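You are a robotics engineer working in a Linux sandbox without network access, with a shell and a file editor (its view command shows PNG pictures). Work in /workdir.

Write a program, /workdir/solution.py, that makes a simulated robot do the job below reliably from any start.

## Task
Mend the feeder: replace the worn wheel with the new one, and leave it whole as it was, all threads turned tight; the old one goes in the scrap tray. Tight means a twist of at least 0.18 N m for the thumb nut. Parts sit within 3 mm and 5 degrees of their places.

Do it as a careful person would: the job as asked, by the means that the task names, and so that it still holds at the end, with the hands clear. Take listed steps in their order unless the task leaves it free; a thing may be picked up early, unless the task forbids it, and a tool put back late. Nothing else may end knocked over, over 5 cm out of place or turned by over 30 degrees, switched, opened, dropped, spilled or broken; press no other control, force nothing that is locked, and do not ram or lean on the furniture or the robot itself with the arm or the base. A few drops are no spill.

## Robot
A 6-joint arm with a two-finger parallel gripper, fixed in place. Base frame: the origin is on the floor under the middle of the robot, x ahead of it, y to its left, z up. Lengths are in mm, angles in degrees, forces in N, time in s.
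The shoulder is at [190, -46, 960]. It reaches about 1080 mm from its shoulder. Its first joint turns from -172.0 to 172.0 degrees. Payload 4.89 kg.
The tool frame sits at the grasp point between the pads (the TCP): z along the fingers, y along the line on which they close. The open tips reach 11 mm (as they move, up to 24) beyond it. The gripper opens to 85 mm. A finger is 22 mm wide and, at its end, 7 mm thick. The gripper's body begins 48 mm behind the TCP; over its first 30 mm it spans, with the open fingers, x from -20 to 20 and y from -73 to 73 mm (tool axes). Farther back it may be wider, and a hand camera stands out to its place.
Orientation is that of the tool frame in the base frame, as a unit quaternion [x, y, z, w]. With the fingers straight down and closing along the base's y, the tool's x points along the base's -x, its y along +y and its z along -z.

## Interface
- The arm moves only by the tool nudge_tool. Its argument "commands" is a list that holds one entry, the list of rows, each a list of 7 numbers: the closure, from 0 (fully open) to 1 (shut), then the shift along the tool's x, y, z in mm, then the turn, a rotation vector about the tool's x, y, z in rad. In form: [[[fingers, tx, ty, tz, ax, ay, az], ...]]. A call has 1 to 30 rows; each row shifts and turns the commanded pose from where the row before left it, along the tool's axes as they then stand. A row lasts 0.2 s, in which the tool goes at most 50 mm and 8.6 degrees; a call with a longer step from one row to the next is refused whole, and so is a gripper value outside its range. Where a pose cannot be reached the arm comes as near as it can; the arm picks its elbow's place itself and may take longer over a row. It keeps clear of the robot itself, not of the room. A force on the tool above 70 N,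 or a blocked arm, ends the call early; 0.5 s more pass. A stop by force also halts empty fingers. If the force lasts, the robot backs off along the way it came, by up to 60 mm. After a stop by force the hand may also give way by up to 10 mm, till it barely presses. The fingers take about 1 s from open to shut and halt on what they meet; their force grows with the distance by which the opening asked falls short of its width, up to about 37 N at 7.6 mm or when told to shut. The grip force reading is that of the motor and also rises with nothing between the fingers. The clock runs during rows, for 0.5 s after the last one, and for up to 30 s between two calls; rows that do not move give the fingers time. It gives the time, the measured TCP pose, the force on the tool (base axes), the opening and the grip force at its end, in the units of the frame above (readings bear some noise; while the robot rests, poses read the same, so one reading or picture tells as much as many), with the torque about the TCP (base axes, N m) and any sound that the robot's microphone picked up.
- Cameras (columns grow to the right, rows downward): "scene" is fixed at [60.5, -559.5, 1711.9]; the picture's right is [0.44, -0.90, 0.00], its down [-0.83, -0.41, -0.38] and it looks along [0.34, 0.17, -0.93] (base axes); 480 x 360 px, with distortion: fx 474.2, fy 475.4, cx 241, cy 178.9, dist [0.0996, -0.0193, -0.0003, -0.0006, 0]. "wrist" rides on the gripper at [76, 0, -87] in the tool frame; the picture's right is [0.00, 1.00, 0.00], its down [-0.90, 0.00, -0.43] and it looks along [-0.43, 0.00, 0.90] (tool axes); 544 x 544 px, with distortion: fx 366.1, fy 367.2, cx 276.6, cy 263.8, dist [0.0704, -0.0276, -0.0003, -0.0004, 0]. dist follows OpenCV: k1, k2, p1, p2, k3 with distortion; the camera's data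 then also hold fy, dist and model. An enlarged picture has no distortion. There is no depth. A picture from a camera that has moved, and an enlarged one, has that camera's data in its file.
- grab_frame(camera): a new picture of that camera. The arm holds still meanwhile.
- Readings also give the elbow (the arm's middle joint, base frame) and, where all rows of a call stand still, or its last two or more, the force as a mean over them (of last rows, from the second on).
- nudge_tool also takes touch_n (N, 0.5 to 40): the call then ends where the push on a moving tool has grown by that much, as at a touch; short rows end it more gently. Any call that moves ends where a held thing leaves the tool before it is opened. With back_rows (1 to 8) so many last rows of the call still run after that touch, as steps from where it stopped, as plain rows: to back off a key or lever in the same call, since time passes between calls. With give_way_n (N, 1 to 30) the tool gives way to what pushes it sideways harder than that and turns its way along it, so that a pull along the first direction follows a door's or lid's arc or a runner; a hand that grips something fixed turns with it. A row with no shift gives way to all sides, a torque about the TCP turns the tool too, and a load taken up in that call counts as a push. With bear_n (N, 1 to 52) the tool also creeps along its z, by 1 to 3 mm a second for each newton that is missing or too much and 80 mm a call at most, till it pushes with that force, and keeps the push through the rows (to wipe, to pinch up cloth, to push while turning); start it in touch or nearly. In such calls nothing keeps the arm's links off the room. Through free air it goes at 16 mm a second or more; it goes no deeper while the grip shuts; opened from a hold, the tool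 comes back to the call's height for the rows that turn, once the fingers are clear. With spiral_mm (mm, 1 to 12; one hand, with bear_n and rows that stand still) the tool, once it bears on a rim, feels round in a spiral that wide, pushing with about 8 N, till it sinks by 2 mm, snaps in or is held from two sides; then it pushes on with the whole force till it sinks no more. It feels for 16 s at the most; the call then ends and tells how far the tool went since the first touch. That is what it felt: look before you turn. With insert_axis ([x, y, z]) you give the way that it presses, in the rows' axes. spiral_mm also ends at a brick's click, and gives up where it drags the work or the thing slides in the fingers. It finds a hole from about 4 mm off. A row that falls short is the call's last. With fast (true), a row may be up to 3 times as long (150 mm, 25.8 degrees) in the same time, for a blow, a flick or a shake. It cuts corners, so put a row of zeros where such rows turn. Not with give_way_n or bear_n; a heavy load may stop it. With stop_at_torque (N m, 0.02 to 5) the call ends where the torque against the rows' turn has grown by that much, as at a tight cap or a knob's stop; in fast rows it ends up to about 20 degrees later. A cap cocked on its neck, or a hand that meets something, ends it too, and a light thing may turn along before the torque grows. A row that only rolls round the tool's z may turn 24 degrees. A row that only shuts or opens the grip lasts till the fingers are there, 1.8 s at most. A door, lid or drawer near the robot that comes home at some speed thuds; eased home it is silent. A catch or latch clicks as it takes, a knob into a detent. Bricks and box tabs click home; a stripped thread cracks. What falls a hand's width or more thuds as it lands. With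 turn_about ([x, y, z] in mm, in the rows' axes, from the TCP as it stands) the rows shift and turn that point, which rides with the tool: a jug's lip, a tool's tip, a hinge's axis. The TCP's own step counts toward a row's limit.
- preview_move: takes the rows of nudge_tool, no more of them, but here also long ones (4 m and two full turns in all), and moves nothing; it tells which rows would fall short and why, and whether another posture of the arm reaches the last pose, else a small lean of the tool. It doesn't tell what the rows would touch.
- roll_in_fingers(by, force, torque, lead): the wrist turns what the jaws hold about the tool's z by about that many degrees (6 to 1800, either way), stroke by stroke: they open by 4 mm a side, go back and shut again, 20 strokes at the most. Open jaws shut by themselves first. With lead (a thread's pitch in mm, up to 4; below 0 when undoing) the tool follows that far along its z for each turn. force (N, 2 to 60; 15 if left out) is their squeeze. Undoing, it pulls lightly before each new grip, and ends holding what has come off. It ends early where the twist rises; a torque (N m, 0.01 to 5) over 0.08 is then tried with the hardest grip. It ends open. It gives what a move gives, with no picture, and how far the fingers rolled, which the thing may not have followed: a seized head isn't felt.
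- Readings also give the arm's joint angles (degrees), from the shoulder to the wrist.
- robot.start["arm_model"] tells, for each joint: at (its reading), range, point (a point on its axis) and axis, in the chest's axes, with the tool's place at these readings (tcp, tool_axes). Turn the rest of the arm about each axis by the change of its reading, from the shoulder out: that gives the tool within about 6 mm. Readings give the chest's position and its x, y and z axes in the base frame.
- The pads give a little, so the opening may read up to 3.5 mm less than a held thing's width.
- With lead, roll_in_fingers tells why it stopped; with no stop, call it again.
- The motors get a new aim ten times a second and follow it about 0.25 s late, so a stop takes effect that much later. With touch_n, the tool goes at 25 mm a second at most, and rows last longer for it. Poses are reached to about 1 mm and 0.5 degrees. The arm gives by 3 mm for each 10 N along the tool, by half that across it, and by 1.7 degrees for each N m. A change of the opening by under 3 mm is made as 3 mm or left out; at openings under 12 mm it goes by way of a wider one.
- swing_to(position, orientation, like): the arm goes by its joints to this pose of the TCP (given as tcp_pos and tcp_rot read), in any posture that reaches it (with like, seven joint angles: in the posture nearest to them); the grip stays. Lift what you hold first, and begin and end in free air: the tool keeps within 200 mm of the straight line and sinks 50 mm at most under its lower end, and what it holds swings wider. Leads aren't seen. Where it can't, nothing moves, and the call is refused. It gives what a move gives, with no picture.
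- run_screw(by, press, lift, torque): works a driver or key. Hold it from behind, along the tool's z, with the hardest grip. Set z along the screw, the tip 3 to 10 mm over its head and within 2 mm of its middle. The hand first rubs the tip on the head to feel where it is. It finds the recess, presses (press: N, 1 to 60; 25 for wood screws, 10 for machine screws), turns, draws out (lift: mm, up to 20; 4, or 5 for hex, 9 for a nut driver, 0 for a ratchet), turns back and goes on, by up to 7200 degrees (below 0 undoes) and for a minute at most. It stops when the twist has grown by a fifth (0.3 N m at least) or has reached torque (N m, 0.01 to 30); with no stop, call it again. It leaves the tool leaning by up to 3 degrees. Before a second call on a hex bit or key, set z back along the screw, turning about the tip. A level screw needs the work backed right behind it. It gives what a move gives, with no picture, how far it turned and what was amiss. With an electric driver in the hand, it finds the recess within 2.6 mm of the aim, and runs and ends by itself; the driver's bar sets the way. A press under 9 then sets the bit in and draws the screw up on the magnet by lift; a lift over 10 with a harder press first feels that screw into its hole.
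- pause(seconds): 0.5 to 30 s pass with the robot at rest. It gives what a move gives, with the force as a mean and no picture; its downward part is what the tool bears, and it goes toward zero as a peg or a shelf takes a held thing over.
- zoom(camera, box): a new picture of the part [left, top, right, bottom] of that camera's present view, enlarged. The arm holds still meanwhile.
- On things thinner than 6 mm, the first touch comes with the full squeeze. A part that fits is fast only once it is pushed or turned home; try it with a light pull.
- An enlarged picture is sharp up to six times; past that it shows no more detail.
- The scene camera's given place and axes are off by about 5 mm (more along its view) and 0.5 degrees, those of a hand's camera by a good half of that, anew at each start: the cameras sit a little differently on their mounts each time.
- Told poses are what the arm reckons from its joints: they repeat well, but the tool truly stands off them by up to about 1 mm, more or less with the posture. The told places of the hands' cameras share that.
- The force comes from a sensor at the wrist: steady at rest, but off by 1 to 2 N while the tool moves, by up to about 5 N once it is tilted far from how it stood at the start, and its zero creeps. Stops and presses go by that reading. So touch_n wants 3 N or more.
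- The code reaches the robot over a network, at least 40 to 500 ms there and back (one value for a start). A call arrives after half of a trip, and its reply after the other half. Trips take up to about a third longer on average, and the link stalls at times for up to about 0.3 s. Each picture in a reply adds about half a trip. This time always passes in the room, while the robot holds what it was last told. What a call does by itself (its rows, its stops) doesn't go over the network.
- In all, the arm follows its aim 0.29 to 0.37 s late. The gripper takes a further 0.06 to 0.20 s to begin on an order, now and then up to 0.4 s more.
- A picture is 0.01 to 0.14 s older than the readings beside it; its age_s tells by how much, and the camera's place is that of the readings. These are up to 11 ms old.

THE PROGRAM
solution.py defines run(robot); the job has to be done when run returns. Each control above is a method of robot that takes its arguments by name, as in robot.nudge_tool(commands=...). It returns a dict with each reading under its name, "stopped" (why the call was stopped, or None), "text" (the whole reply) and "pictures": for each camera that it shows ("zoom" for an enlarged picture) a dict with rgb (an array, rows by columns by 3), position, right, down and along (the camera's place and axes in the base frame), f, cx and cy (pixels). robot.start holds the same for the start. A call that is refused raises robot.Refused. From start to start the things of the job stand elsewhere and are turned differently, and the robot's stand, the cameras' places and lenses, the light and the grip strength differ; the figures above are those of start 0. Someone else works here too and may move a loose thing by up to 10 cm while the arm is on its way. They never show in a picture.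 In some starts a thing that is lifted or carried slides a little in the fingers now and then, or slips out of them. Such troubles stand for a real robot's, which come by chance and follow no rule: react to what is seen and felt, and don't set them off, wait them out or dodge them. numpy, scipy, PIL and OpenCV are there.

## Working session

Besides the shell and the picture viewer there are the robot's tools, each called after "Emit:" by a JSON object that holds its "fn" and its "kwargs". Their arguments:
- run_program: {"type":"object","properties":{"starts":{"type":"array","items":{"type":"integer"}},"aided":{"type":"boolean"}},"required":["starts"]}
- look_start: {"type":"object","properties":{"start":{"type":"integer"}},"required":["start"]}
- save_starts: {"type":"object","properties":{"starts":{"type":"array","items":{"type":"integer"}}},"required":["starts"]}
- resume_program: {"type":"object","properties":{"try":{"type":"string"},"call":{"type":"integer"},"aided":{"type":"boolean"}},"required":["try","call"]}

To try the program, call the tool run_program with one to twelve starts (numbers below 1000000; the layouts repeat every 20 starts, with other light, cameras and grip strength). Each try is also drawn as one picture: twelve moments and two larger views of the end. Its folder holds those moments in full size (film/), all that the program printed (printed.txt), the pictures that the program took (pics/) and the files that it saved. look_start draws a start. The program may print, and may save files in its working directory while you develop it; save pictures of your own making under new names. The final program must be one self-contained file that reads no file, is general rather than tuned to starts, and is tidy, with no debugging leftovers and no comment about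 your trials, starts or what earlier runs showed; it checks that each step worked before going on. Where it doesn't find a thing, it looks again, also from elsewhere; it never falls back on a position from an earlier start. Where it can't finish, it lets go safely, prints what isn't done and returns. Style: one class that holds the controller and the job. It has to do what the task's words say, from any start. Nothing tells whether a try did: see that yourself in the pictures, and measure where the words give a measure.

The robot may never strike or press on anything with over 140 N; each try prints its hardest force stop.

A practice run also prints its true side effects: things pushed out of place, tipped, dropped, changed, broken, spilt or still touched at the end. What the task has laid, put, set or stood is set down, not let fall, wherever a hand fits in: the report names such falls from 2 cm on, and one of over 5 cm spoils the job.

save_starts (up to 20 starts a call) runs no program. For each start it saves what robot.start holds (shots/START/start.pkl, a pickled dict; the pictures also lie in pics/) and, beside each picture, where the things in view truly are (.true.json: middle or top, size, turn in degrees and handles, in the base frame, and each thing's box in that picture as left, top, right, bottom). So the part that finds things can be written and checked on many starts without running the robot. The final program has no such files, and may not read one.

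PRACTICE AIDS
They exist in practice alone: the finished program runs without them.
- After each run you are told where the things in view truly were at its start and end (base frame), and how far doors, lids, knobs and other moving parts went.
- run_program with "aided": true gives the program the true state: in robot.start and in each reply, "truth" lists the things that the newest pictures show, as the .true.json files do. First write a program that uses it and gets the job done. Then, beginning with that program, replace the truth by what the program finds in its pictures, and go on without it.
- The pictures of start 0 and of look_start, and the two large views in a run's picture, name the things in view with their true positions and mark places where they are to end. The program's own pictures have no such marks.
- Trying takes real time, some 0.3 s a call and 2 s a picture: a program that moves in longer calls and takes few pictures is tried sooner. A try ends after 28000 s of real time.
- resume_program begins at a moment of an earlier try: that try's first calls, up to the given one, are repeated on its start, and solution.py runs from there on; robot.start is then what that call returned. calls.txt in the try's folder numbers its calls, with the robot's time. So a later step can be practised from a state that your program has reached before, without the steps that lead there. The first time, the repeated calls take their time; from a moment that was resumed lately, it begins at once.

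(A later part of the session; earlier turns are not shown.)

```bash
cd /workdir && cat src/40_bench.py
```

```text
    # ------------------------------------------------------------------ the bench

    @staticmethod
    def seat_box(part):
        middle = part.side * STUD_OFFSET
        return ((middle - part.length / 2.0, middle + part.length / 2.0), (-part.width / 2.0, part.width / 2.0),
                part.seat + part.height)

    def feeder_boxes(self):
        return FEEDER_BOXES + [self.seat_box(part) for part in self.fitted]

    def over_box(self, points, box, margin=0.0):
        """Whether points lie over one of the feeder's boxes."""
        local = ((points - self.stud(0)) @ self.spin(self.feeder.yaw))[..., :2]
        lows, highs = np.transpose(box[:2])
        return np.all((local >= lows - margin) & (local <= highs + margin), -1)

    def feeder_solids(self, margin):
        wider = np.array([-margin, margin])
        return [self.stud(0) + self.box(along + wider, across + wider, (0.0, height + margin)) @ self.spin(self.feeder.yaw).T
                for along, across, height in self.feeder_boxes()]

    def start_map(self):
        """Learns the bench's colour around the feeder and begins the map."""
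        view = self.overlook(self.feeder.centre)
        plan = self.plan_view(view, self.stud(0), MAP_REACH, MAP_CELL)
        distance = np.linalg.norm(plan.points - self.stud(0), axis=2)
        red, blue = self.tints(cv2.blur(plan.rgb, (3, 3))[plan.seen & (distance > 90.0) & (distance < 160.0)])
        bluer = blue - red > np.percentile(blue - red, 30)
        self.bench_tints = np.median(red[bluer]), np.median(blue[bluer])
        self.map = Record(points=plan.points, ground=np.full(distance.shape, UNKNOWN), heights={}, inland=None)
        self.chart(view)

    def bench_mask(self, view):
        """The pixels that show bare bench, which is bluer than all else but the cover."""
        red, blue = self.tints(cv2.GaussianBlur(view.rgb, (0, 0), 1.2))
        return ((blue - red > self.bench_tints[1] - self.bench_tints[0] - 0.14)
                & ~ndimage.binary_dilation(self.colour_mask(view.rgb, "blue"), iterations=2))

    def chart(self, view, leave_out=()):
        """Enters a view into the map. Solids that are left out count as bare bench."""
        bare = self.bench_mask(view) | (self.silhouette(view, leave_out) > 0)
        low = self.colour_mask(view.rgb, "red") | self.colour_mask(view.rgb, "blue")
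        hidden = self.silhouette(view, self.feeder_solids(3.0)) | (1 - view.clear)
        pixels = self.project(view, self.map.points)
        seen = self.in_picture(view, pixels) & (self.sample(hidden, pixels) == 0)
        seen &= np.linalg.norm(self.map.points - view.place, axis=2) < 1.6 * (view.place[2] - self.bench)
        bare, low = (self.sample(mask.astype(np.float32), pixels) > 0.5 for mask in (bare, low))
        self.map.ground[seen] = np.where(bare, FREE, np.where(low, LOW, UNKNOWN))[seen]
        self.map.heights = {}

    def heights(self, margin=0):
        """How high things may stand within margin of each cell of the map. Behind the feeder, a large
        unknown thing is taken to rise from its edge as steeply as the leaflet does; before it, such an
        area is the floor beyond the bench."""
        if not self.map.heights:
            feeder = np.max([box[2] * self.over_box(self.map.points, box) for box in self.feeder_boxes()], 0)
            labels, _ = ndimage.label(self.map.ground != UNKNOWN)
            specks = (np.bincount(labels.ravel()) < 1500)[labels]
            unknown = ndimage.grey_opening(((self.map.ground == UNKNOWN) | specks) & (feeder == 0), 2)
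            depth = ndimage.distance_transform_edt(unknown) * MAP_CELL
            behind = (self.map.points - self.stud(0)) @ self.heading(self.feeder.facing)
            others = np.minimum(2.2 * depth + np.where(depth > 18.0, 10.0, -30.0), 4.0 * behind + 100.0)
            others = np.clip(others, TRAY.height, TALLEST) * (unknown | (self.map.ground == LOW))
            self.map.heights[0] = np.where(feeder > 0, feeder, others)
            self.map.inland = ndimage.distance_transform_edt(depth < 60.0) * MAP_CELL
        if margin not in self.map.heights:
            self.map.heights[margin] = cv2.dilate(self.map.heights[0], self.disc(2.0 * margin / MAP_CELL))
        return self.map.heights[margin]

    def cells(self, points):
        """The rows and columns of the map's cells under points."""
        index = np.round((points - self.map.points[0, 0])[..., :2] / MAP_CELL).astype(int)
        return tuple(np.moveaxis(np.clip(index, 0, len(self.map.points) - 1), -1, 0)[::-1])

    def headroom(self, place, yaw, lean=0.0, opening=None, margin=6, floor=0.0):
        """By how much the hand, its load and the wrist stay over what stands within margin of them,
        and over floor."""
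        if self.map is None:
            return np.inf

        def slab(length, width, z, x=0.0):
            return self.box(x + np.linspace(-length, length, int(length / 3.0) + 2),
                            np.linspace(-width, width, int(width / 3.0) + 2), [z])

        opening = self.now["opening"] if opening is None else opening
        half, tip = opening / 2.0, self.tip_reach(opening)
        fingers = [(11.0, half, tip), (11.0, half + 7.0, tip), (11.0, half + 12.0, tip - 24.0),
                   (14.0, half + 21.0, tip - 35.0), (14.0, half + 31.0, tip - 44.0), (20.0, half + 8.0, tip - 42.0)]
        hand = [self.box(np.linspace(-x, x, 7), (-y, y), [z]) for x, y, z in fingers]
        hand += [slab(14.0, 58.0, tip - 72.0), slab(20.0, 70.0, tip - 90.0), slab(36.0, 26.0, -66.0),
                 slab(22.0, 20.0, -76.0, x=78.0), slab(42.0, 42.0, -120.0), slab(45.0, 45.0, -180.0)]
        if self.held:
            underside = slab(self.held.length / 2.0, self.held.width / 2.0, -self.held.height)
            hand.append(self.hold.offset + underside @ self.attitude(0.0, self.hold.lean))
        turn = self.attitude(yaw, lean)
        wrist = np.vstack([slab(55.0, 55.0, -62.0), slab(55.0, 120.0, -62.0, x=-100.0) - [0.0, 65.0, 0.0]])
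        points = place + np.vstack([np.vstack(hand) @ turn.T,
                                    wrist @ self.spin(self.bearing(place)).T - 242.0 * turn[:, 2]])
        return np.min(points[:, 2] - self.bench - np.maximum(self.heights(margin)[self.cells(points)], floor))

    def stances(self, point, offset, lean, yaws, opening):
        """The poses in reach that bring a point of the tool frame to a place, with how crowded the
        hand is in each."""
        found = []
        for yaw in yaws:
            yaw = self.unwound(point, yaw)
            place = point - self.attitude(yaw, lean) @ offset
            above = np.r_[place[:2], max(place[2], self.bench + CLEAR_HEIGHT)]
            if self.posture(place, yaw, lean) is not None and self.posture(above, yaw, lean) is not None:
                crowding = sum(weight * np.clip(-1.0 - self.headroom(place, yaw, lean, opening, margin), 0.0, 12.0)
                               for margin, weight in ((0, 4.0), (4, 1.0), (10, 0.3)))
                crowding += sum(50.0 for failed in self.failed_stances if np.linalg.norm(failed.place - place) < 5.0
                                and abs(failed.yaw - yaw) < 20.0 and failed.lean == lean)
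                found.append(Record(place=place, yaw=yaw, lean=lean, crowding=crowding))
        return found

    def free_spots(self, part):
        """Places on the bench with room for a part: near the feeder, and away from the bench's edges."""
        room = ndimage.distance_transform_edt(self.heights() == 0) * MAP_CELL - part.length / 2.0
        away = self.map.points - self.stud(0)
        stretch = np.linalg.norm(self.map.points[..., :2], axis=2) - np.linalg.norm(self.stud(0)[:2])
        score = (np.minimum(room, 36.0) + 0.15 * np.minimum(self.map.inland, 220.0) - 0.25 * np.linalg.norm(away, axis=2)
                 - 0.1 * np.maximum(stretch, 0.0) - 0.15 * np.maximum(-away @ self.heading(self.feeder.facing), 0.0))
        score, room, points = score[::5, ::5], room[::5, ::5], self.map.points[::5, ::5]
        return points[room > 15.0][np.argsort(-score[room > 15.0])]

    # ------------------------------------------------------------------ finding loose things

    def viewpoints(self, name):
        """Points to look at, and from what height: where a thing was last, then all round the feeder."""
        if name in self.last_seen:
            yield self.last_seen[name].centre, CLOSE_HEIGHT
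            yield self.last_seen[name].centre, SURVEY_HEIGHT
        for behind, aside in ((-110.0, 0.0), (-40.0, 170.0), (70.0, 0.0), (-40.0, -170.0),
                              (90.0, -130.0), (90.0, 130.0), (0.0, 330.0), (-180.0, 200.0), (-180.0, -200.0)):
            yield self.stud(0) + self.spin(self.feeder.facing) @ [behind, aside, 0.0], SURVEY_HEIGHT

    def tray_in(self, view):
        for patch in self.patches(view, self.colour_mask(view.rgb, "red"), self.bench + TRAY.height):
            if abs(patch.length - TRAY.length) < 10.0 and abs(patch.width - TRAY.width) < 10.0:
                self.last_seen[TRAY.name] = patch
                return patch
        return None

    def find_tray(self):
        for point, height in self.viewpoints(TRAY.name):
            tray = self.tray_in(self.overlook(point, height))
            if tray:
                return tray
        raise RuntimeError("the scrap tray was not found")

    def in_tray(self, place):
        tray = self.last_seen.get(TRAY.name)
        return tray is not None and np.all(np.abs((place - tray.centre) @ self.spin(tray.yaw))[:2]
                                           < [TRAY.length / 2.0 - 6.0, TRAY.width / 2.0 - 6.0])

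    def ledges(self):
        """The level faces of the feeder that a part may come to rest on, the highest first."""
        return ([self.seat_box(COVER)] if COVER in self.fitted else []) + [DECK, BASE_PLATE]

    def resting_place(self, view, point, height):
        """Where a thing seen in the direction of a point is, if it is at a height over what bears it."""
        pixel = self.project(view, point)
        for ledge in self.ledges():
            place = self.meet(view, pixel, (self.bench + ledge[2] + height) * UP)
            if self.over_box(place, ledge):
                return place
        place = self.meet(view, pixel, (self.bench + TRAY.floor + height) * UP)
        return place if self.in_tray(place) else self.meet(view, pixel, (self.bench + height) * UP)

    def has_colour(self, view, points, colour):
        """Whether most of these points have a colour in a view, or are too bright to tell."""
        rgb = np.median(self.sample(view.rgb, self.project(view, points[None]))[0], 0)
        red, blue = np.array(self.tints(rgb)) - self.bench_tints
        if blue - red > 0.4:
            return colour == "blue"
        if rgb.max() > 240.0:
            return colour != "blue"
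        if blue > -0.5 and red < 0.55:
            return colour == "grey"
        return colour == ("brass" if red + 0.1 * blue < 0.28 else "brown")

    def faces_in(self, view, part, near, radius, least_share):
        """Fits of a part's top face in the directions within radius of a point, the best first. The face
        is taken to lie level at the point's height unless another pose fits clearly better."""
        outline = self.outline(part)
        if part is COVER:
            starts = [(plate.centre, outline, plate.yaw) for plate in self.blue_plates(view, near[2])
                      if np.linalg.norm(plate.centre - near) < radius + 10.0]
            starts = [start for centre, _, yaw in starts for start in self.likely_places(
                view, [(outline, yaw + turn) for turn in range(-4, 5)], centre, 10.0)[:1]] + starts
        else:
            starts = self.likely_places(view, [(outline, 0.0)], near, radius, 0.35)[:8]
        fits = []
        for start in starts:
            level, free = self.fit_face(view, *start, 0.3), self.fit_face(view, *start, tilt_slack=1.5)
            fit = free if free.share > level.share + 0.12 else level
            face = fit.centre + 0.75 * outline.points[outline.group > 0] @ fit.turn[:, :2].T
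            if fit.least_share > least_share and fit.turn[2, 2] > 0.85 and self.has_colour(view, face, part.colour):
                fits.append(fit)
        return sorted(fits, key=lambda fit: -fit.share)

    def lying_in(self, view, part, near, radius):
        """Fits of a ring that lies on its side within radius of a point, the best first."""
        outlines = [(self.lying_outline(view, part, near, yaw), yaw) for yaw in np.arange(0.0, 180.0, 6.0)]
        fits = [self.fit_face(view, centre, self.lying_outline(view, part, centre, yaw), yaw, 0.01)
                for centre, _, yaw in self.likely_places(view, outlines, near, radius, 0.72)[:4]]
        return [fit for fit in fits if fit.share > 0.6
                and self.has_colour(view, fit.centre + 0.5 * fit.outline.points @ fit.turn[:, :2].T, part.colour)]

    def is_another(self, part, place):
        """Whether a place is taken by another part that looks much like this one."""
        alike = [other for other in (*NUTS, WORN_WHEEL, NEW_WHEEL)
                 if other is not part and abs(other.width - part.width) < 3.0]
        taken = [self.stud(other.side) if other in self.fitted else self.last_seen[other.name].centre
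                 for other in alike if other in self.fitted or other.name in self.last_seen]
        return any(np.linalg.norm((other - place)[:2]) < 8.0 for other in taken)

    def inspect(self, part, near, radius, least_share=0.5):
        """Looks closely near a point for a part's top face, or else for the ring on its side."""
        view = self.look_closely(near, radius + 0.7 * part.length)
        for fit in self.faces_in(view, part, near, radius, least_share):
            if -6.0 < fit.centre[2] - near[2] < 20.0 and not self.is_another(part, fit.centre):
                return Record(centre=fit.centre, turn=fit.turn, yaw=fit.yaw, lying=False, outline=fit.outline)
        if part is not COVER:
            for fit in self.lying_in(view, part, self.resting_place(view, near, part.width / 2.0), radius):
                return Record(centre=fit.centre, turn=fit.turn, yaw=fit.yaw, lying=True, outline=fit.outline)
        return None

    def specks(self, view):
        """The middles of the small things that a view shows on the bench and in the tray."""
        known = self.bench_mask(view) | self.colour_mask(view.rgb, "red") | self.colour_mask(view.rgb, "blue")
        things = (~known).astype(np.uint8)
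        scale = view.focal[0] / (view.place[2] - self.bench)

        def wider_than(width):
            return cv2.morphologyEx(things, cv2.MORPH_OPEN, self.disc(width * scale))

        things &= 1 - (cv2.dilate(wider_than(44.0), np.ones((3, 3))) | self.silhouette(view, self.feeder_solids(3.0)))
        return [patch.centre for patch in self.patches(view, wider_than(6.0) > 0, self.bench + 10.0)
                if 11.0 < patch.length < 60.0]

    def sightings(self, view, part):
        """Places in a view where a part's top may be: those that look like it, then other small things."""
        last = self.last_seen[part.name].centre if part.name in self.last_seen else self.stud(0)
        below = np.r_[view.tcp[:2], self.bench + part.height]
        likely = []
        for fit in self.faces_in(view, part, below, view.place[2] - self.bench, 0.4):
            place = self.resting_place(view, fit.centre, part.height)
            if abs(fit.centre[2] - place[2]) < 0.05 * np.linalg.norm(place - view.place):
                likely.append(place)
        taken = [seen.centre for name, seen in self.last_seen.items() if name not in (part.name, TRAY.name)]
        others = [] if part is COVER else [
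            self.resting_place(view, speck, part.height) for speck in self.specks(view)
            if all(np.linalg.norm((speck - place)[:2]) > 14.0 for place in taken + likely)]
        return [place for places in (likely, others)
                for place in sorted(places, key=lambda place: np.linalg.norm((place - last)[:2]))
                if not self.is_another(part, place)
                and (self.heights()[self.cells(place)] < 60.0 or self.over_box(place, DECK))]

    def sightings_on_feeder(self, part):
        """Places on the feeder where a part may have come to rest."""
        view = self.overlook(self.stud(0) + 60.0 * self.heading(self.feeder.facing), CLOSE_HEIGHT + 30.0)
        places = []
        for ledge in self.ledges():
            near = self.stud(0, ledge[2] + part.height)
            view = self.look_closely(near, 85.0)
            fits = self.faces_in(view, part, near, 75.0, 0.4)
            if part is not COVER:
                fits += self.lying_in(view, part, self.stud(0, ledge[2] + part.width / 2.0), 75.0)
            places += [self.resting_place(view, fit.centre, part.height) for fit in fits]
        return [place for place in places if not self.is_another(part, place)]

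    def all_sightings(self, part):
        for count, (point, height) in enumerate(self.viewpoints(part.name)):
            yield from self.sightings(self.overlook(point, height), part)[:4]
            if count == 1:
                yield from self.sightings_on_feeder(part)[:4]

    def find(self, part):
        """Finds a loose part, and leaves the hand over it."""
        in_vain = []
        for place in self.all_sightings(part):
            if sum(np.linalg.norm((place - other)[:2]) < 10.0 for other in in_vain) >= 2:
                continue
            view = self.overlook(place, max(CLOSE_HEIGHT, place[2] - self.bench + 110.0))
            found = self.inspect(part, place, 14.0)
            if found:
                if part is COVER and part.name in self.last_seen:
                    found.yaw += 180.0 * round((self.last_seen[part.name].yaw - found.yaw) / 180.0)
                self.last_seen[part.name] = found
                rim = (found.outline.points + 3.0 * found.outline.normals) @ found.turn[:, :2].T
                self.chart(view, [found.centre + np.vstack([rim, rim - (not found.lying) * part.height * UP])])
                return found
            in_vain.append(place)
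        raise RuntimeError(f"the {part.name} was not found")

    def on_its_seat(self, part, rise=0.0):
        """Looks, from two sides if need be, whether a part sits in the feeder that far over its seat."""
        top = self.stud(part.side, part.seat + part.height + rise)
        for turn in (0.0, -40.0):
            self.travel(np.r_[top[:2], max(top[2] + 70.0, self.bench + CLEAR_HEIGHT)], self.feeder.facing + turn)
            view = self.look_closely(top, 6.0 + 0.7 * part.length)
            if any(np.linalg.norm(fit.centre - top) < 2.0 and fit.turn[2, 2] > np.cos(np.radians(4.0))
                   for fit in self.faces_in(view, part, top, 6.0, 0.15 if part is COVER else 0.3)):
                return True
        return False
```

```bash
cd /workdir && cat src/50_handling.py src/60_job.py
```

```text
    # ------------------------------------------------------------------ taking and putting

    def reach_down(self, place):
        """Brings the open fingers down around a part."""
        self.centre_on(place, within=0.8)
        if not self.move(place, step=4.0, touch_n=5.0) and self.hand_place()[2] > place[2] + 3.0:
            raise InterruptedError("the fingers met something on their way down")
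        for _ in range(2):
            if np.linalg.norm(place - self.hand_place()) > 1.1 and not self.now["stopped"]:
                self.move(place, step=2.0, touch_n=5.0)

    def squeeze(self, part, firmly=True):
        self.open_to(0.0 if firmly else part.width - 3.5)
        if not -5.0 < self.now["opening"] - part.width < 2.0 or self.now["finger_force"] < 5.0:
            raise InterruptedError(f"the fingers did not close on the {part.name}")

    def note_hold(self, part, top, flip=0.0):
        """Notes how a part sits in the fingers: where its top face is in the tool frame, at what lean
        of the hand it is upright, and by how much its own yaw differs from the hand's."""
        offset = self.hand_turn().T @ (top - self.hand_place()) * [1.0, 0.0, 1.0]
        self.held, self.hold = part, Record(offset=offset, lean=self.hand_angles()[1], flip=flip)

    def check_hold(self):
        """Looks how the held part sits in the fingers now. Gives how far it has slid, or None where
        it is not made out."""
        part, hold, outline = self.held, self.hold, self.outline(self.held)
        view = self.look_closely(self.hand_place() + self.hand_turn() @ (hold.offset + 3.0 * UP), 8.0 + 0.6 * part.length)
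        top, best = view.tcp + view.tool @ hold.offset, None
        starts = self.likely_places(view, [(outline, self.hand_angles()[0])], top, 10.0)[:2]
        for start, tilt in [(top, 0.0)] + [(start[0], tilt) for tilt in (0.0, -12.0, 12.0) for start in starts]:
            def pose(changes):
                return start + view.tool @ changes[:3], view.tool @ self.attitude(0.0, hold.lean + tilt + changes[3]).T

            fit = self.fit_outline(view, outline, pose, [3.0, 0.7, 3.0, 8.0])
            if fit.share > (best.share + 0.05 if best else 0.55):
                best, lean = fit, hold.lean + tilt + fit.changes[3]
            if best and best.share > 0.8:
                break
        if best is None:
            return None
        self.hold = Record(offset=view.tool.T @ (best.centre - view.tcp), lean=lean, flip=hold.flip)
        return np.linalg.norm(self.hold.offset - hold.offset) + 0.3 * abs(lean - hold.lean)

    def best_stance(self, part, found, opening):
        """The pose from which to take a loose part: upright and at its middle, where reach and room allow."""
        if found.lying or part is COVER:
            liked, yaws = found.yaw, found.yaw + np.array([0.0, 180.0])
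        else:
            liked, yaws = self.feeder.facing, self.feeder.facing + np.arange(0.0, 360.0, 15.0)
        depth = 4.0 if found.lying else min(TIP_REACH - part.grip, part.height - 2.0)
        choices = []
        for lean, aside in [(0.0, 0.0)] + [(lean, aside) for aside in (0.0, -6.0, 6.0) for lean in (0.0, 10.0, 18.0, 26.0, -15.0)][1:]:
            dip = max(0.0, 11.0 * np.tan(np.radians(abs(lean))) + depth + 2.0 - (part.width / 2.0 if found.lying else part.height))
            offset = np.array([aside, 0.0, self.tip_reach(part.width) - depth + dip])
            for stance in self.stances(found.centre, offset, lean, yaws, opening):
                turn = abs(stance.yaw - self.unwound(found.centre, liked))
                choices.append((stance.crowding + 0.01 * turn + 0.2 * abs(lean) + 6.0 * bool(lean or aside), stance))
            if choices and min(cost for cost, _ in choices) < 6.0:
                break
        if not choices:
            raise RuntimeError(f"the {part.name} is out of reach")
        return min(choices, key=lambda choice: choice[0])[1]

    def grasp(self, part, found):
        """Takes hold of a loose part that has just been found."""
        opening = part.width + 11.0
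        stance = self.best_stance(part, found, opening)
        self.open_to(opening)
        self.travel(stance.place + 30.0 * UP, stance.yaw, stance.lean)
        near = self.inspect(part, found.centre, 8.0, 0.4)
        if near is None or near.lying != found.lying:
            self.failed_stances.append(stance)
            raise InterruptedError(f"the {part.name} is not where it was seen")
        if part is COVER:
            self.move(self.hand_place(), stance.yaw + (near.yaw - stance.yaw + 90.0) % 180.0 - 90.0)
        try:
            self.reach_down(stance.place + near.centre - found.centre)
            self.squeeze(part)
        except InterruptedError:
            self.failed_stances.append(stance)
            raise
        self.note_hold(part, near.centre, 180.0 * (round((found.yaw - stance.yaw) / 180.0) % 2))

    def stand_up(self, part, found):
        """Takes a ring that lies on its side and sets it down leaning so far that it settles on its face."""
        self.grasp(part, found)
        lean = np.radians(abs(RIGHTING_LEAN))
        self.held = Record(name=part.name, length=part.height, width=part.width, height=part.width / 2.0,
                           stand=(part.width * np.cos(lean) + part.height * np.sin(lean)) / 2.0)
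        self.hold.lean += RIGHTING_LEAN
        self.move_to_height(self.hand_place()[2] + 22.0, step=8.0)
        self.park()

    def pick_up(self, part):
        found = self.find(part)
        if found.lying:
            self.stand_up(part, found)
            found = self.find(part)
        if found.lying:
            raise InterruptedError(f"the {part.name} still lies on its side")
        self.grasp(part, found)
        self.move_to_height(self.hand_place()[2] + 22.0, step=8.0)
        self.check_hold()

    def yaw_at_seat(self, part):
        """The hand's yaw for a part in the feeder: the cover is taken across its width, and the fingers
        fit beside the wheel only along the feeder."""
        return self.unwound(self.stud(0), self.feeder.facing - (90.0 if part is COVER else 0.0))

    def set_fitted(self, part, fitted):
        self.fitted = [other for other in self.fitted if other is not part] + [part] * fitted
        self.map.heights = {}

    def take_off(self, part):
        """Takes a part off its stud or off the shaft."""
        top = self.stud(part.side, part.seat + part.height)
        if part in NUTS:
            self.unscrew(part)
        else:
            self.open_to(part.width + part.play)
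            self.travel(top + (part.grip + 32.0) * UP, self.yaw_at_seat(part))
            self.reach_down(top + part.grip * UP)
            self.squeeze(part)
            self.note_hold(part, top)
        self.set_fitted(part, False)
        if not self.move_to_height(self.bench + STUD_TOP + part.height + part.grip + 8.0, step=4.0, touch_n=40.0):
            self.move_to_height(top[2] + part.grip, step=2.0, touch_n=20.0)
            self.open_to(part.width + part.play)
            self.set_fitted(part, True)
            raise InterruptedError(f"the {part.name} sticks")
        self.check_hold()
        self.chart(self.look())

    def fetch(self, part):
        """Gets a part into the hand, from wherever it is."""
        if self.held and self.held is not part:
            self.park()
        if not self.held:
            (self.take_off if part in self.fitted else self.pick_up)(part)

    def stance_over(self, spot):
        """The best pose for standing the held part on a spot, or None."""
        yaw, part = self.hand_angles()[0], self.held
        if part is COVER:
            yaws = self.yaw_at_seat(part) + np.array([-30.0, 0.0, 30.0, 60.0, 90.0])
        else:
            yaws = self.bearing(spot) + np.arange(-90.0, 91.0, 30.0) * (1.0 if self.hold.lean < -30.0 else 1.5)
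        top = spot + getattr(part, "stand", part.height) * UP
        stances = self.stances(top, self.hold.offset, self.hold.lean, yaws, part.width + 11.0)
        return min(stances, key=lambda stance: stance.crowding + 0.01 * abs(stance.yaw - yaw), default=None)

    def set_down(self, stance):
        """Lowers the held part until it stands, and lets go."""
        part = self.held
        if self.hand_place()[2] > stance.place[2] + 30.0:
            self.move_to_height(stance.place[2] + 24.0, step=12.0)
        touched = not self.move_to_height(stance.place[2] - 12.0, step=1.8, touch_n=4.0)
        if not touched or self.hand_place()[2] > stance.place[2] + 7.0:
            self.failed_stances.append(stance)
            self.move_to_height(stance.place[2] + 30.0, step=8.0)
            raise InterruptedError(f"the {part.name} did not come to stand where it should")
        self.last_seen[part.name] = Record(centre=self.hand_place() + self.hand_turn() @ self.hold.offset,
                                           yaw=stance.yaw + self.hold.flip)
        self.open_to(part.width + 11.0)
        self.move_to_height(self.hand_place()[2] + 25.0, step=8.0)

    def parking_spot(self):
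        """A free spot for the held part, well within the reach of an upright hand, and the pose there."""
        for spot in self.free_spots(self.held)[:600]:
            farther = spot + 20.0 * (UP + self.heading(self.bearing(spot)))
            stance = self.posture(farther, self.bearing(spot)) is not None and self.stance_over(spot)
            if stance and stance.crowding < 5.0:
                return spot, stance
        raise InterruptedError(f"no free spot was found for the {self.held.name}")

    def park(self):
        """Stands the held part on a free spot of the bench."""
        part = self.held
        for _ in range(4):
            spot, stance = self.parking_spot()
            self.travel(stance.place + 24.0 * UP, stance.yaw, stance.lean)
            plan = self.plan_view(self.look(), spot, part.length / 2.0 + 4.0, 1.0)
            if not (self.colour_mask(plan.rgb, "red") & plan.seen).sum() > 150:
                self.set_down(stance)
                self.overlook(spot, CLOSE_HEIGHT)
                return
            self.overlook(spot, CLOSE_HEIGHT)
        raise InterruptedError(f"the spots chosen for the {part.name} were taken")

    def put_on(self, part):
        """Slips the held part onto its stud or the shaft as far as it goes, and lets go."""
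        axis, yaw = self.stud(part.side), self.yaw_at_seat(part)
        if part is COVER and self.posture(self.feeder.centre, self.unwound(axis, yaw - self.hold.flip)) is not None:
            yaw = self.unwound(axis, yaw - self.hold.flip)
        entry = self.bench + (SHAFT_TOP if part.seat < COVER.seat else STUD_TOP)
        home = self.bench + part.seat + (THREAD_LENGTH if part in NUTS else 0.0)
        for count in range(4):
            if abs(self.hold.lean) > 6.0 or abs(self.hold.offset[0]) > 4.0 or abs(self.hold.offset[2] - part.grip - 2.0) > 3.5:
                self.park()
                raise InterruptedError(f"the {part.name} needed a better grip")
            place = np.r_[axis[:2], entry + 6.0 + part.height] - self.attitude(yaw, self.hold.lean) @ self.hold.offset
            (self.move if count else self.travel)(place, yaw, self.hold.lean)
            if (self.check_hold() or 0.0) < 0.6:
                break
        underside = self.hold.offset - part.height * self.attitude(0.0, self.hold.lean)[2]

        def gap():
            return (self.hand_place() + self.hand_turn() @ underside)[2] - home

        self.centre_on(axis, 0.3, underside)
        for _ in range(4):
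            self.move_to_height(self.hand_place()[2] - gap() - 2.5, step=1.5, touch_n=5.0)
            if gap() < 1.5:
                break
            self.send([np.zeros(6)] * 5, bear_n=8.0, spiral_mm=3.0)
        else:
            self.move_to_height(place[2], step=4.0)
            self.park()
            raise InterruptedError(f"the {part.name} did not go on")
        self.last_seen[part.name] = Record(centre=axis, yaw=yaw + self.hold.flip)
        self.open_to(part.width + part.play)
        self.set_fitted(part, True)

    # ------------------------------------------------------------------ the thumb nuts

    def wind_up(self, nut, way):
        """Brings the open fingers around a nut, with the wrist wound back for a full stroke: way is 1
        to tighten, -1 to undo and 0 for the middle of the wrist's range."""
        rise = np.clip(self.turns_undone[nut.name] * THREAD_PITCH, 0.0, THREAD_LENGTH)
        place = self.stud(nut.side, nut.seat + nut.height + rise + nut.grip)
        yaw = self.posture(place, self.feeder.facing)[0] + way * STROKE_ROWS * ROLL_PER_ROW / 2.0
        self.open_to(nut.width + nut.play)
        if np.linalg.norm(place - self.hand_place()) > 8.0:
            self.travel(place + 20.0 * UP, self.hand_angles()[0])
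        if abs(self.hand_angles()[1]) > 0.7:
            self.move(self.hand_place(), lean=0.0)
        back = self.hand_angles()[0] - yaw
        rows = int(abs(back) / ROLL_PER_ROW) + 1
        self.roll(back / rows, rows)
        self.reach_down(place)

    def unscrew(self, nut):
        """Turns a nut until a light pull lifts it off its thread, and keeps hold of it."""
        for _ in range(12):
            self.wind_up(nut, -1)
            self.squeeze(nut)
            self.roll(-ROLL_PER_ROW, STROKE_ROWS)
            self.turns_undone[nut.name] += STROKE_ROWS * ROLL_PER_ROW / 360.0
            if self.turns_undone[nut.name] * THREAD_PITCH > THREAD_LENGTH - 0.5:
                top = self.stud(nut.side, nut.seat + nut.height + THREAD_LENGTH)
                lifted = self.hand_place()[2] + 8.0
                if self.move_to_height(lifted, step=0.7, touch_n=7.0):
                    self.turns_undone[nut.name] = THREAD_LENGTH / THREAD_PITCH
                    self.note_hold(nut, top + 8.0 * UP)
                    return
        raise InterruptedError(f"the {nut.name} did not come off")

    def run_down(self, nut):
        """Turns a nut down its thread in a light grip until it meets the cover. If it binds early, it
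        is backed off and started again."""
        for _ in range(14):
            self.wind_up(nut, 1)
            self.squeeze(nut, firmly=False)
            self.move_to_height(self.hand_place()[2] - 1.0)
            start = self.hand_angles()[0]
            bound = not self.roll(ROLL_PER_ROW, STROKE_ROWS, stop_at_torque=0.1)
            turned = start - self.hand_angles()[0]
            self.turns_undone[nut.name] -= turned / 360.0
            if bound and self.turns_undone[nut.name] < 1.5:
                return
            if bound:
                self.roll(-turned / STROKE_ROWS, STROKE_ROWS)
                self.turns_undone[nut.name] += turned / 360.0
        raise InterruptedError(f"the {nut.name} did not run down")

    def tighten(self, nut):
        """Draws a nut up, then turns it on by small steps until the wrist reads a twist well over
        what counts as tight. Gives that twist."""
        if self.turns_undone[nut.name] > 0.0:
            self.run_down(nut)
        self.wind_up(nut, 0)
        self.now = self.robot.roll_in_fingers(by=720.0, force=20.0, torque=DRAW_UP, lead=THREAD_PITCH)
        self.aim = self.hand_turn()
        self.turns_undone[nut.name] = 0.0
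        self.wind_up(nut, 0)
        idle = []
        for _ in range(4):
            self.rest(1)
            idle.append(self.now["moment"][2])
        self.squeeze(nut)
        for _ in range(30):
            self.roll(1.2)
            twist = self.now["moment"][2] - np.mean(idle)
            if twist > TIGHT + 0.07:
                self.open_to(nut.width + nut.play)
                return twist
        raise InterruptedError(f"the {nut.name} did not come tight")
    # ------------------------------------------------------------------ the job

    def attempt(self, step, *parts, tries=12):
        """Runs a step, again if something came in between."""
        for _ in range(tries):
            try:
                return step(*parts)
            except (InterruptedError, self.robot.Refused) as trouble:
                print(f"Trying again: {trouble}.")
                last = trouble
                self.draw_back()
        raise RuntimeError(last)

    def draw_back(self):
        """Unless the hand carries a part, opens it and lifts it out of whatever it was at."""
        try:
            if not self.held:
                self.open_to(max(self.now["opening"] + 5.0, 28.0))
                self.move_to_height(max(self.hand_place()[2], self.bench + CLEAR_HEIGHT), step=12.0)
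        except InterruptedError as trouble:
            print(f"While drawing back: {trouble}.")

    def survey(self):
        """Measures the feeder, maps the bench and makes sure that the tray and the new wheel are there."""
        self.map = None
        self.locate_feeder()
        self.measure_feeder()
        self.open_to(FULL_OPENING)
        self.start_map()
        for point, height in list(self.viewpoints(None))[:4]:
            self.tray_in(self.overlook(point, height))
        if TRAY.name not in self.last_seen:
            self.find_tray()
        self.find(NEW_WHEEL)

    def look_for_fall_back(self, part):
        """A part that left the fingers over the feeder may have dropped onto its seat."""
        if not self.held and part not in self.fitted and part.name in self.last_seen:
            if np.linalg.norm((self.last_seen[part.name].centre - self.stud(part.side))[:2]) < 25.0:
                self.set_fitted(part, self.on_its_seat(part, THREAD_LENGTH if part in NUTS else 0.0))

    def put_aside(self, part):
        self.look_for_fall_back(part)
        if not self.held and part not in self.fitted:
            found = self.find(part)
            if not found.lying and not self.over_box(found.centre, BASE_PLATE, part.length / 2.0):
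                self.overlook(found.centre, CLOSE_HEIGHT)
                return
        self.fetch(part)
        self.park()

    def scrap(self, part):
        self.look_for_fall_back(part)
        for _ in range(4):
            if not self.held:
                self.find_tray()
                if part not in self.fitted and self.in_tray(self.find(part).centre):
                    return
            self.fetch(part)
            spot = np.r_[self.last_seen[TRAY.name].centre[:2], self.bench + TRAY.floor]
            self.map.ground[np.linalg.norm(self.map.points - spot, axis=2) < 38.0] = FREE
            self.map.heights = {}
            stance = self.stance_over(spot)
            if stance is None:
                raise RuntimeError("the scrap tray is out of reach")
            self.travel(stance.place + 32.0 * UP, stance.yaw, stance.lean)
            plan = self.plan_view(self.look(), spot, 32.0, 1.0)
            if self.colour_mask(plan.rgb, "red")[plan.seen].mean() > 0.8:
                self.set_down(stance)
            else:
                self.find_tray()
        raise InterruptedError(f"the {part.name} did not get into the tray")

    def refit(self, part):
        self.look_for_fall_back(part)
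        if part not in self.fitted:
            self.fetch(part)
            self.put_on(part)
        if part in NUTS:
            print(f"The {part.name} is drawn up with {self.tighten(part):.2f} N m.")
        self.move_to_height(self.bench + CLEAR_HEIGHT, step=10.0)
        if not self.on_its_seat(part):
            self.set_fitted(part, part in NUTS)
            raise InterruptedError(f"the {part.name} does not sit on its seat")

    def mend(self):
        steps = [("look the work over", self.survey)]
        steps += [(f"take off the {part.name}", self.put_aside, part) for part in (*NUTS, COVER, BUSH)]
        steps += [("put the worn wheel in the scrap tray", self.scrap, WORN_WHEEL)]
        steps += [(f"fit the {part.name}", self.refit, part) for part in (NEW_WHEEL, BUSH, COVER, *NUTS)]
        try:
            while steps:
                self.attempt(*steps[0][1:])
                steps.pop(0)
            print("The feeder is mended.")
        except RuntimeError as trouble:
            print(f"Giving up: {trouble}. Not done: {'; '.join(step[0] for step in steps)}.")
        self.leave()

    def leave(self):
        """Stands down what the hand still holds and lifts the hand clear."""
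        try:
            if self.held:
                self.attempt(lambda: self.held and self.park(), tries=3)
            self.draw_back()
            if self.feeder:
                self.overlook(self.stud(0) - 60.0 * self.heading(self.feeder.facing))
        except (RuntimeError, InterruptedError) as trouble:
            print(f"The hand could not be cleared: {trouble}.")


def run(robot):
    FeederRepair(robot).mend()
```

```bash
cd /workdir && cat dev_tail.py d_drop.py d_full.py build.sh off.py t15.py; ls runs | tail -30
```

```text
import pickle, time, os, traceback, copy
np.set_printoptions(suppress=True, precision=2, linewidth=200)
class Tap:
    """development only: logs calls and saves replies with pictures"""
    def __init__(s, robot):
        s.r=robot; s.start=robot.start; s.Refused=robot.Refused; s.n=0; s.log=open('log.txt','w'); pickle.dump(robot.start,open('start.pkl','wb')); s.last=robot.start
    def note(s,*a): s.log.write('   # '+' '.join(str(x) for x in a).replace('array','').replace('np.float64','').replace('(','').replace(')','')+'\n'); s.log.flush()
    def __getattr__(s, name):
        def f(**kw):
            import sys
            fr=sys._getframe(1); names=[]
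            while fr and len(names)<7:
                if fr.f_code.co_name not in ('send','follow','<genexpr>','move','run','<module>','attempt','<lambda>','wrapped','mend','fetch'): names.append(fr.f_code.co_name)
                if fr.f_code.co_name=='run': break
                fr=fr.f_back
            l=getattr(s.r,name)(**kw); s.n+=1
            if 'time_s' in l: s.last={k:v for k,v in l.items() if k not in ('pictures','truth','heard')}
            ret=l
            if 'time_s' not in l: l={**{k:s.last[k] for k in ('time_s','tcp_pos','tcp_rot','force','moment','opening','finger_force','joint angles')},**{k:v for k,v in l.items() if k in('pictures','truth','stopped','heard')}}
            tag='<'.join(names[:4])
            if l.get('pictures'):
                l2=dict(l); l2['tag']=tag; l2['state']=s.state()
                pickle.dump(l2,open(f'v{s.n:03d}.pkl','wb'))
                cv2.imwrite(f'v{s.n:03d}.jpg',list(l['pictures'].values())[0]['rgb'][...,::-1])
                s.truth=l.get('truth')
            extra={k:v for k,v in l.items() if k not in ('stopped','text','time_s','tcp_pos','tcp_rot','force','moment','opening','finger_force','joint angles','elbow','chest position','chest axes','truth','pictures','mean force') and not k.startswith(('joints allow','stopped'))}
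            o={k:v for k,v in kw.items() if k not in('commands','camera','box')}
            if not tag.startswith('rest<look'):
                s.log.write(f"{s.n} t{l['time_s']} {name[:4]} {tag} p{l['tcp_pos']} j7={l['joint angles'][6]} F{l['force']} Mz{l['moment'][2]} o{l['opening']}/{l['finger_force']:.0f} {o or ''} {(l['stopped'] or '')[:60]} {extra or ''}\n"); s.log.flush()
            if 'heard' in l: print('   [heard]', l['heard'], s.n, l['time_s'], tag)
            return ret
        return f

def tapped(robot):
    tap=Tap(robot); j=FeederRepair(tap)
    tap.state=lambda: dict(mount=j.mount_error.copy(), bench=j.bench, feeder=None if j.feeder is None else dict(vars(j.feeder)), tints=j.bench_tints,
        held=j.held and j.held.name, hold=j.hold and dict(vars(j.hold)), fitted=[p.name for p in j.fitted], ground=j.map and j.map.ground.astype(np.uint8),
        last={k:(v.centre,v.yaw) for k,v in j.last_seen.items()})
    def wrap(name, show):
        g=getattr(j,name)
        def wrapped(*a,**k):
            r=g(*a,**k); tap.note(name,show(r,*a)); return r
        setattr(j,name,wrapped)
    wrap('measure_feeder',lambda r: (j.feeder.centre,round(j.feeder.yaw,2),j.mount_error[:3],np.degrees(j.mount_error[3:])))
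    wrap('note_hold',lambda r,p,*a: (p.name,j.hold.offset,round(j.hold.lean,2)))
    wrap('check_hold',lambda r: (j.held.name,r and round(r,2),j.hold.offset,round(j.hold.lean,2)))
    wrap('inspect',lambda r,p,near,*a: (p.name,near,r and (r.centre-near,'LYING' if r.lying else 'up',round(np.degrees(np.arccos(min(1,r.turn[2,2]))),1))))
    wrap('on_its_seat',lambda r,p,*a: (p.name,r))
    wrap('best_stance',lambda r,p,*a: (p.name,r.place,round(r.yaw),r.lean,round(r.crowding,1)))
    wrap('sightings_on_feeder',lambda r,p: (p.name,r))
    wrap('sightings',lambda r,v,p: (p.name,r))
    wrap('draw_back',lambda r: '')
    return tap,j
def run(robot):
    import sys, random
    tap,j=tapped(robot)
    rnd=random.Random(int(abs(sum(robot.start['tcp_pos']))*100)+SEED)
    follow,look=j.follow,j.look; pend={}; count={}
    def loc(c): return np.round(np.r_[((np.array(c)-j.stud(0))@j.spin(j.feeder.yaw))]).astype(int)
    def f(poses,**o):
        if j.held and sys._getframe(1).f_code.co_name=='travel' and len(poses)>4 and count.get(j.held.name,0)<MAXD and rnd.random()<PROB(j):
            k=rnd.randrange(1,len(poses)); part=j.held; count[part.name]=count.get(part.name,0)+1
            follow(poses[:k]); at=j.hand_place(); c=j.closure
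            j.closure=1-(part.width+8)/85; j.held=None
            try: follow(poses[k:k+2] or poses[-1:])
            finally: j.held=part; j.closure=1.0
            pend['p']=(part.name,loc(at),tap.n)
            j.send([np.zeros(6)]); j.send([np.zeros(6)])
            return follow(poses[-1:])
        return follow(poses,**o)
    def l(*a):
        v=look(*a)
        if pend:
            key={'cover':'feeder cover'}.get(pend['p'][0],pend['p'][0].replace('left ','').replace('right ',''))
            ts=[t for t in tap.truth or [] if t['name']==key and 'centre' in t]
            if key=='thumb nut': ts=[t for t in ts if not j.is_another(NUTS['right' in pend['p'][0]],np.array(t['centre']))]
            if ts: print('DROP',*pend.pop('p'),'->',*[(str(loc(t['centre'])),t['tilt']) for t in ts])
        return v
    j.follow=f; j.look=l
    import builtins; pr=builtins.print
    globals()['print']=lambda *a: None if 'slipped' in str(a[0]) and pend else pr(*a)
    try: j.mend()
    except Exception: print(traceback.format_exc()[-1500:])
SEED=1; MAXD=2
PROB=lambda j: 0.5
def run(robot):
    tap,j=tapped(robot)
    try: j.mend()
    except Exception: print(traceback.format_exc()[-1500:])
#!/bin/bash
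# build.sh TAIL : development build;  build.sh : final build
cd /workdir
if [ -z "$1" ]; then cat src/*.py > solution.py; else cat src/*.py dev_tail.py "$1" > solution.py; fi
python3 -c "import ast;ast.parse(open('solution.py').read())"
import pickle, glob, sys, numpy as np, cv2, importlib, types
np.set_printoptions(suppress=True, precision=2, linewidth=200)
src=''.join(open(f).read() for f in sorted(glob.glob('/workdir/src/*.py')))
S=types.ModuleType('S'); exec(compile(src,'S','exec'),S.__dict__)
from types import SimpleNamespace as R
def job(run):
    st=pickle.load(open(f'{run}/start.pkl','rb'))
    return S.FeederRepair(R(start=st))
def view(j,f,state=True):
    l=pickle.load(open(f,'rb')); j.now=l
    n,p=list(l['pictures'].items())[0]
    if state and l.get('state'):
        s=l['state']; j.mount_error=s['mount']; j.bench=s['bench']; j.feeder=None if s['feeder'] is None else R(**s['feeder'])
        if 'tints' in s:
            P={p.name:p for p in (*S.NUTS,S.COVER,S.BUSH,S.WORN_WHEEL,S.NEW_WHEEL)}
            j.bench_tints=s['tints']; j.held=P.get(s['held']); j.hold=s['hold'] and R(**s['hold']); j.fitted=[P[k] for k in s['fitted']]
            j.last_seen={k:R(centre=c,yaw=y) for k,(c,y) in s['last'].items()}
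            if s['ground'] is not None:
                st=np.arange(-240,241)*2.; j.map=R(points=j.stud(0)+np.stack([*np.meshgrid(st,st),np.zeros((481,481))],-1),ground=s['ground'].astype(int),heights={},inland=None)
    v=j.as_view(p,n!='scene')
    if n=='wrist': v.clear-=j.silhouette(v,[v.tcp+so@v.tool.T for so in j.hand_solids()])
    v.tag=l['tag']; v.truth=l.get('truth'); v.file=f
    return v
def draw(j,v,fits,k=3,box=None):
    im=cv2.resize(np.clip(v.rgb[...,::-1],0,255).astype(np.uint8),None,fx=k,fy=k,interpolation=cv2.INTER_CUBIC)
    for f in fits:
        for p in f.rim_pixels: cv2.circle(im,tuple(int(round(x)) for x in (p+.5)*k-.5),1,(0,255,0),-1)
    if box is not None:
        a,b,c,d=[max(0,int(x*k)) for x in box]; im=im[b:d,a:c]
    return im

def showmap(j,marks=()):
    h=j.heights(); im=cv2.applyColorMap(np.clip(h*255/280+40*(h>0),0,255).astype(np.uint8),cv2.COLORMAP_JET); im[h==0]=(90,90,90)
    for m in marks:
        r,c=j.cells(np.array(m,float)); cv2.circle(im,(int(c),int(r)),6,(255,255,255),1)
    return im[::-1].copy()
from off import *
r=sys.argv[1]; ims=[]
for n in sys.argv[2:]:
    j=job(r); v=view(j,f'{r}/v{int(n):03d}.pkl'); ims.append(cv2.resize(v.rgb[...,::-1].astype(np.uint8),(481,481))); ims.append(showmap(j,[c.centre for c in j.last_seen.values()]))
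    print(n,v.tag,[(t['name'],t.get('centre'),t.get('tilt')) for t in v.truth or []])
cv2.imwrite('m2.png',np.vstack([np.hstack(ims[0::2]),np.hstack(ims[1::2])]))
013_start4
013_start7
013_start8
014_start1
014_start15
015_start1
015_start15
015_start4
015_start8
016_start1
016_start10
016_start15
016_start2
016_start4
016_start8
017_start15
017_start2
017_start4
018_start0
018_start11
018_start12
018_start13
018_start14
018_start16
018_start17
018_start3
018_start5
018_start6
018_start7
018_start9
```

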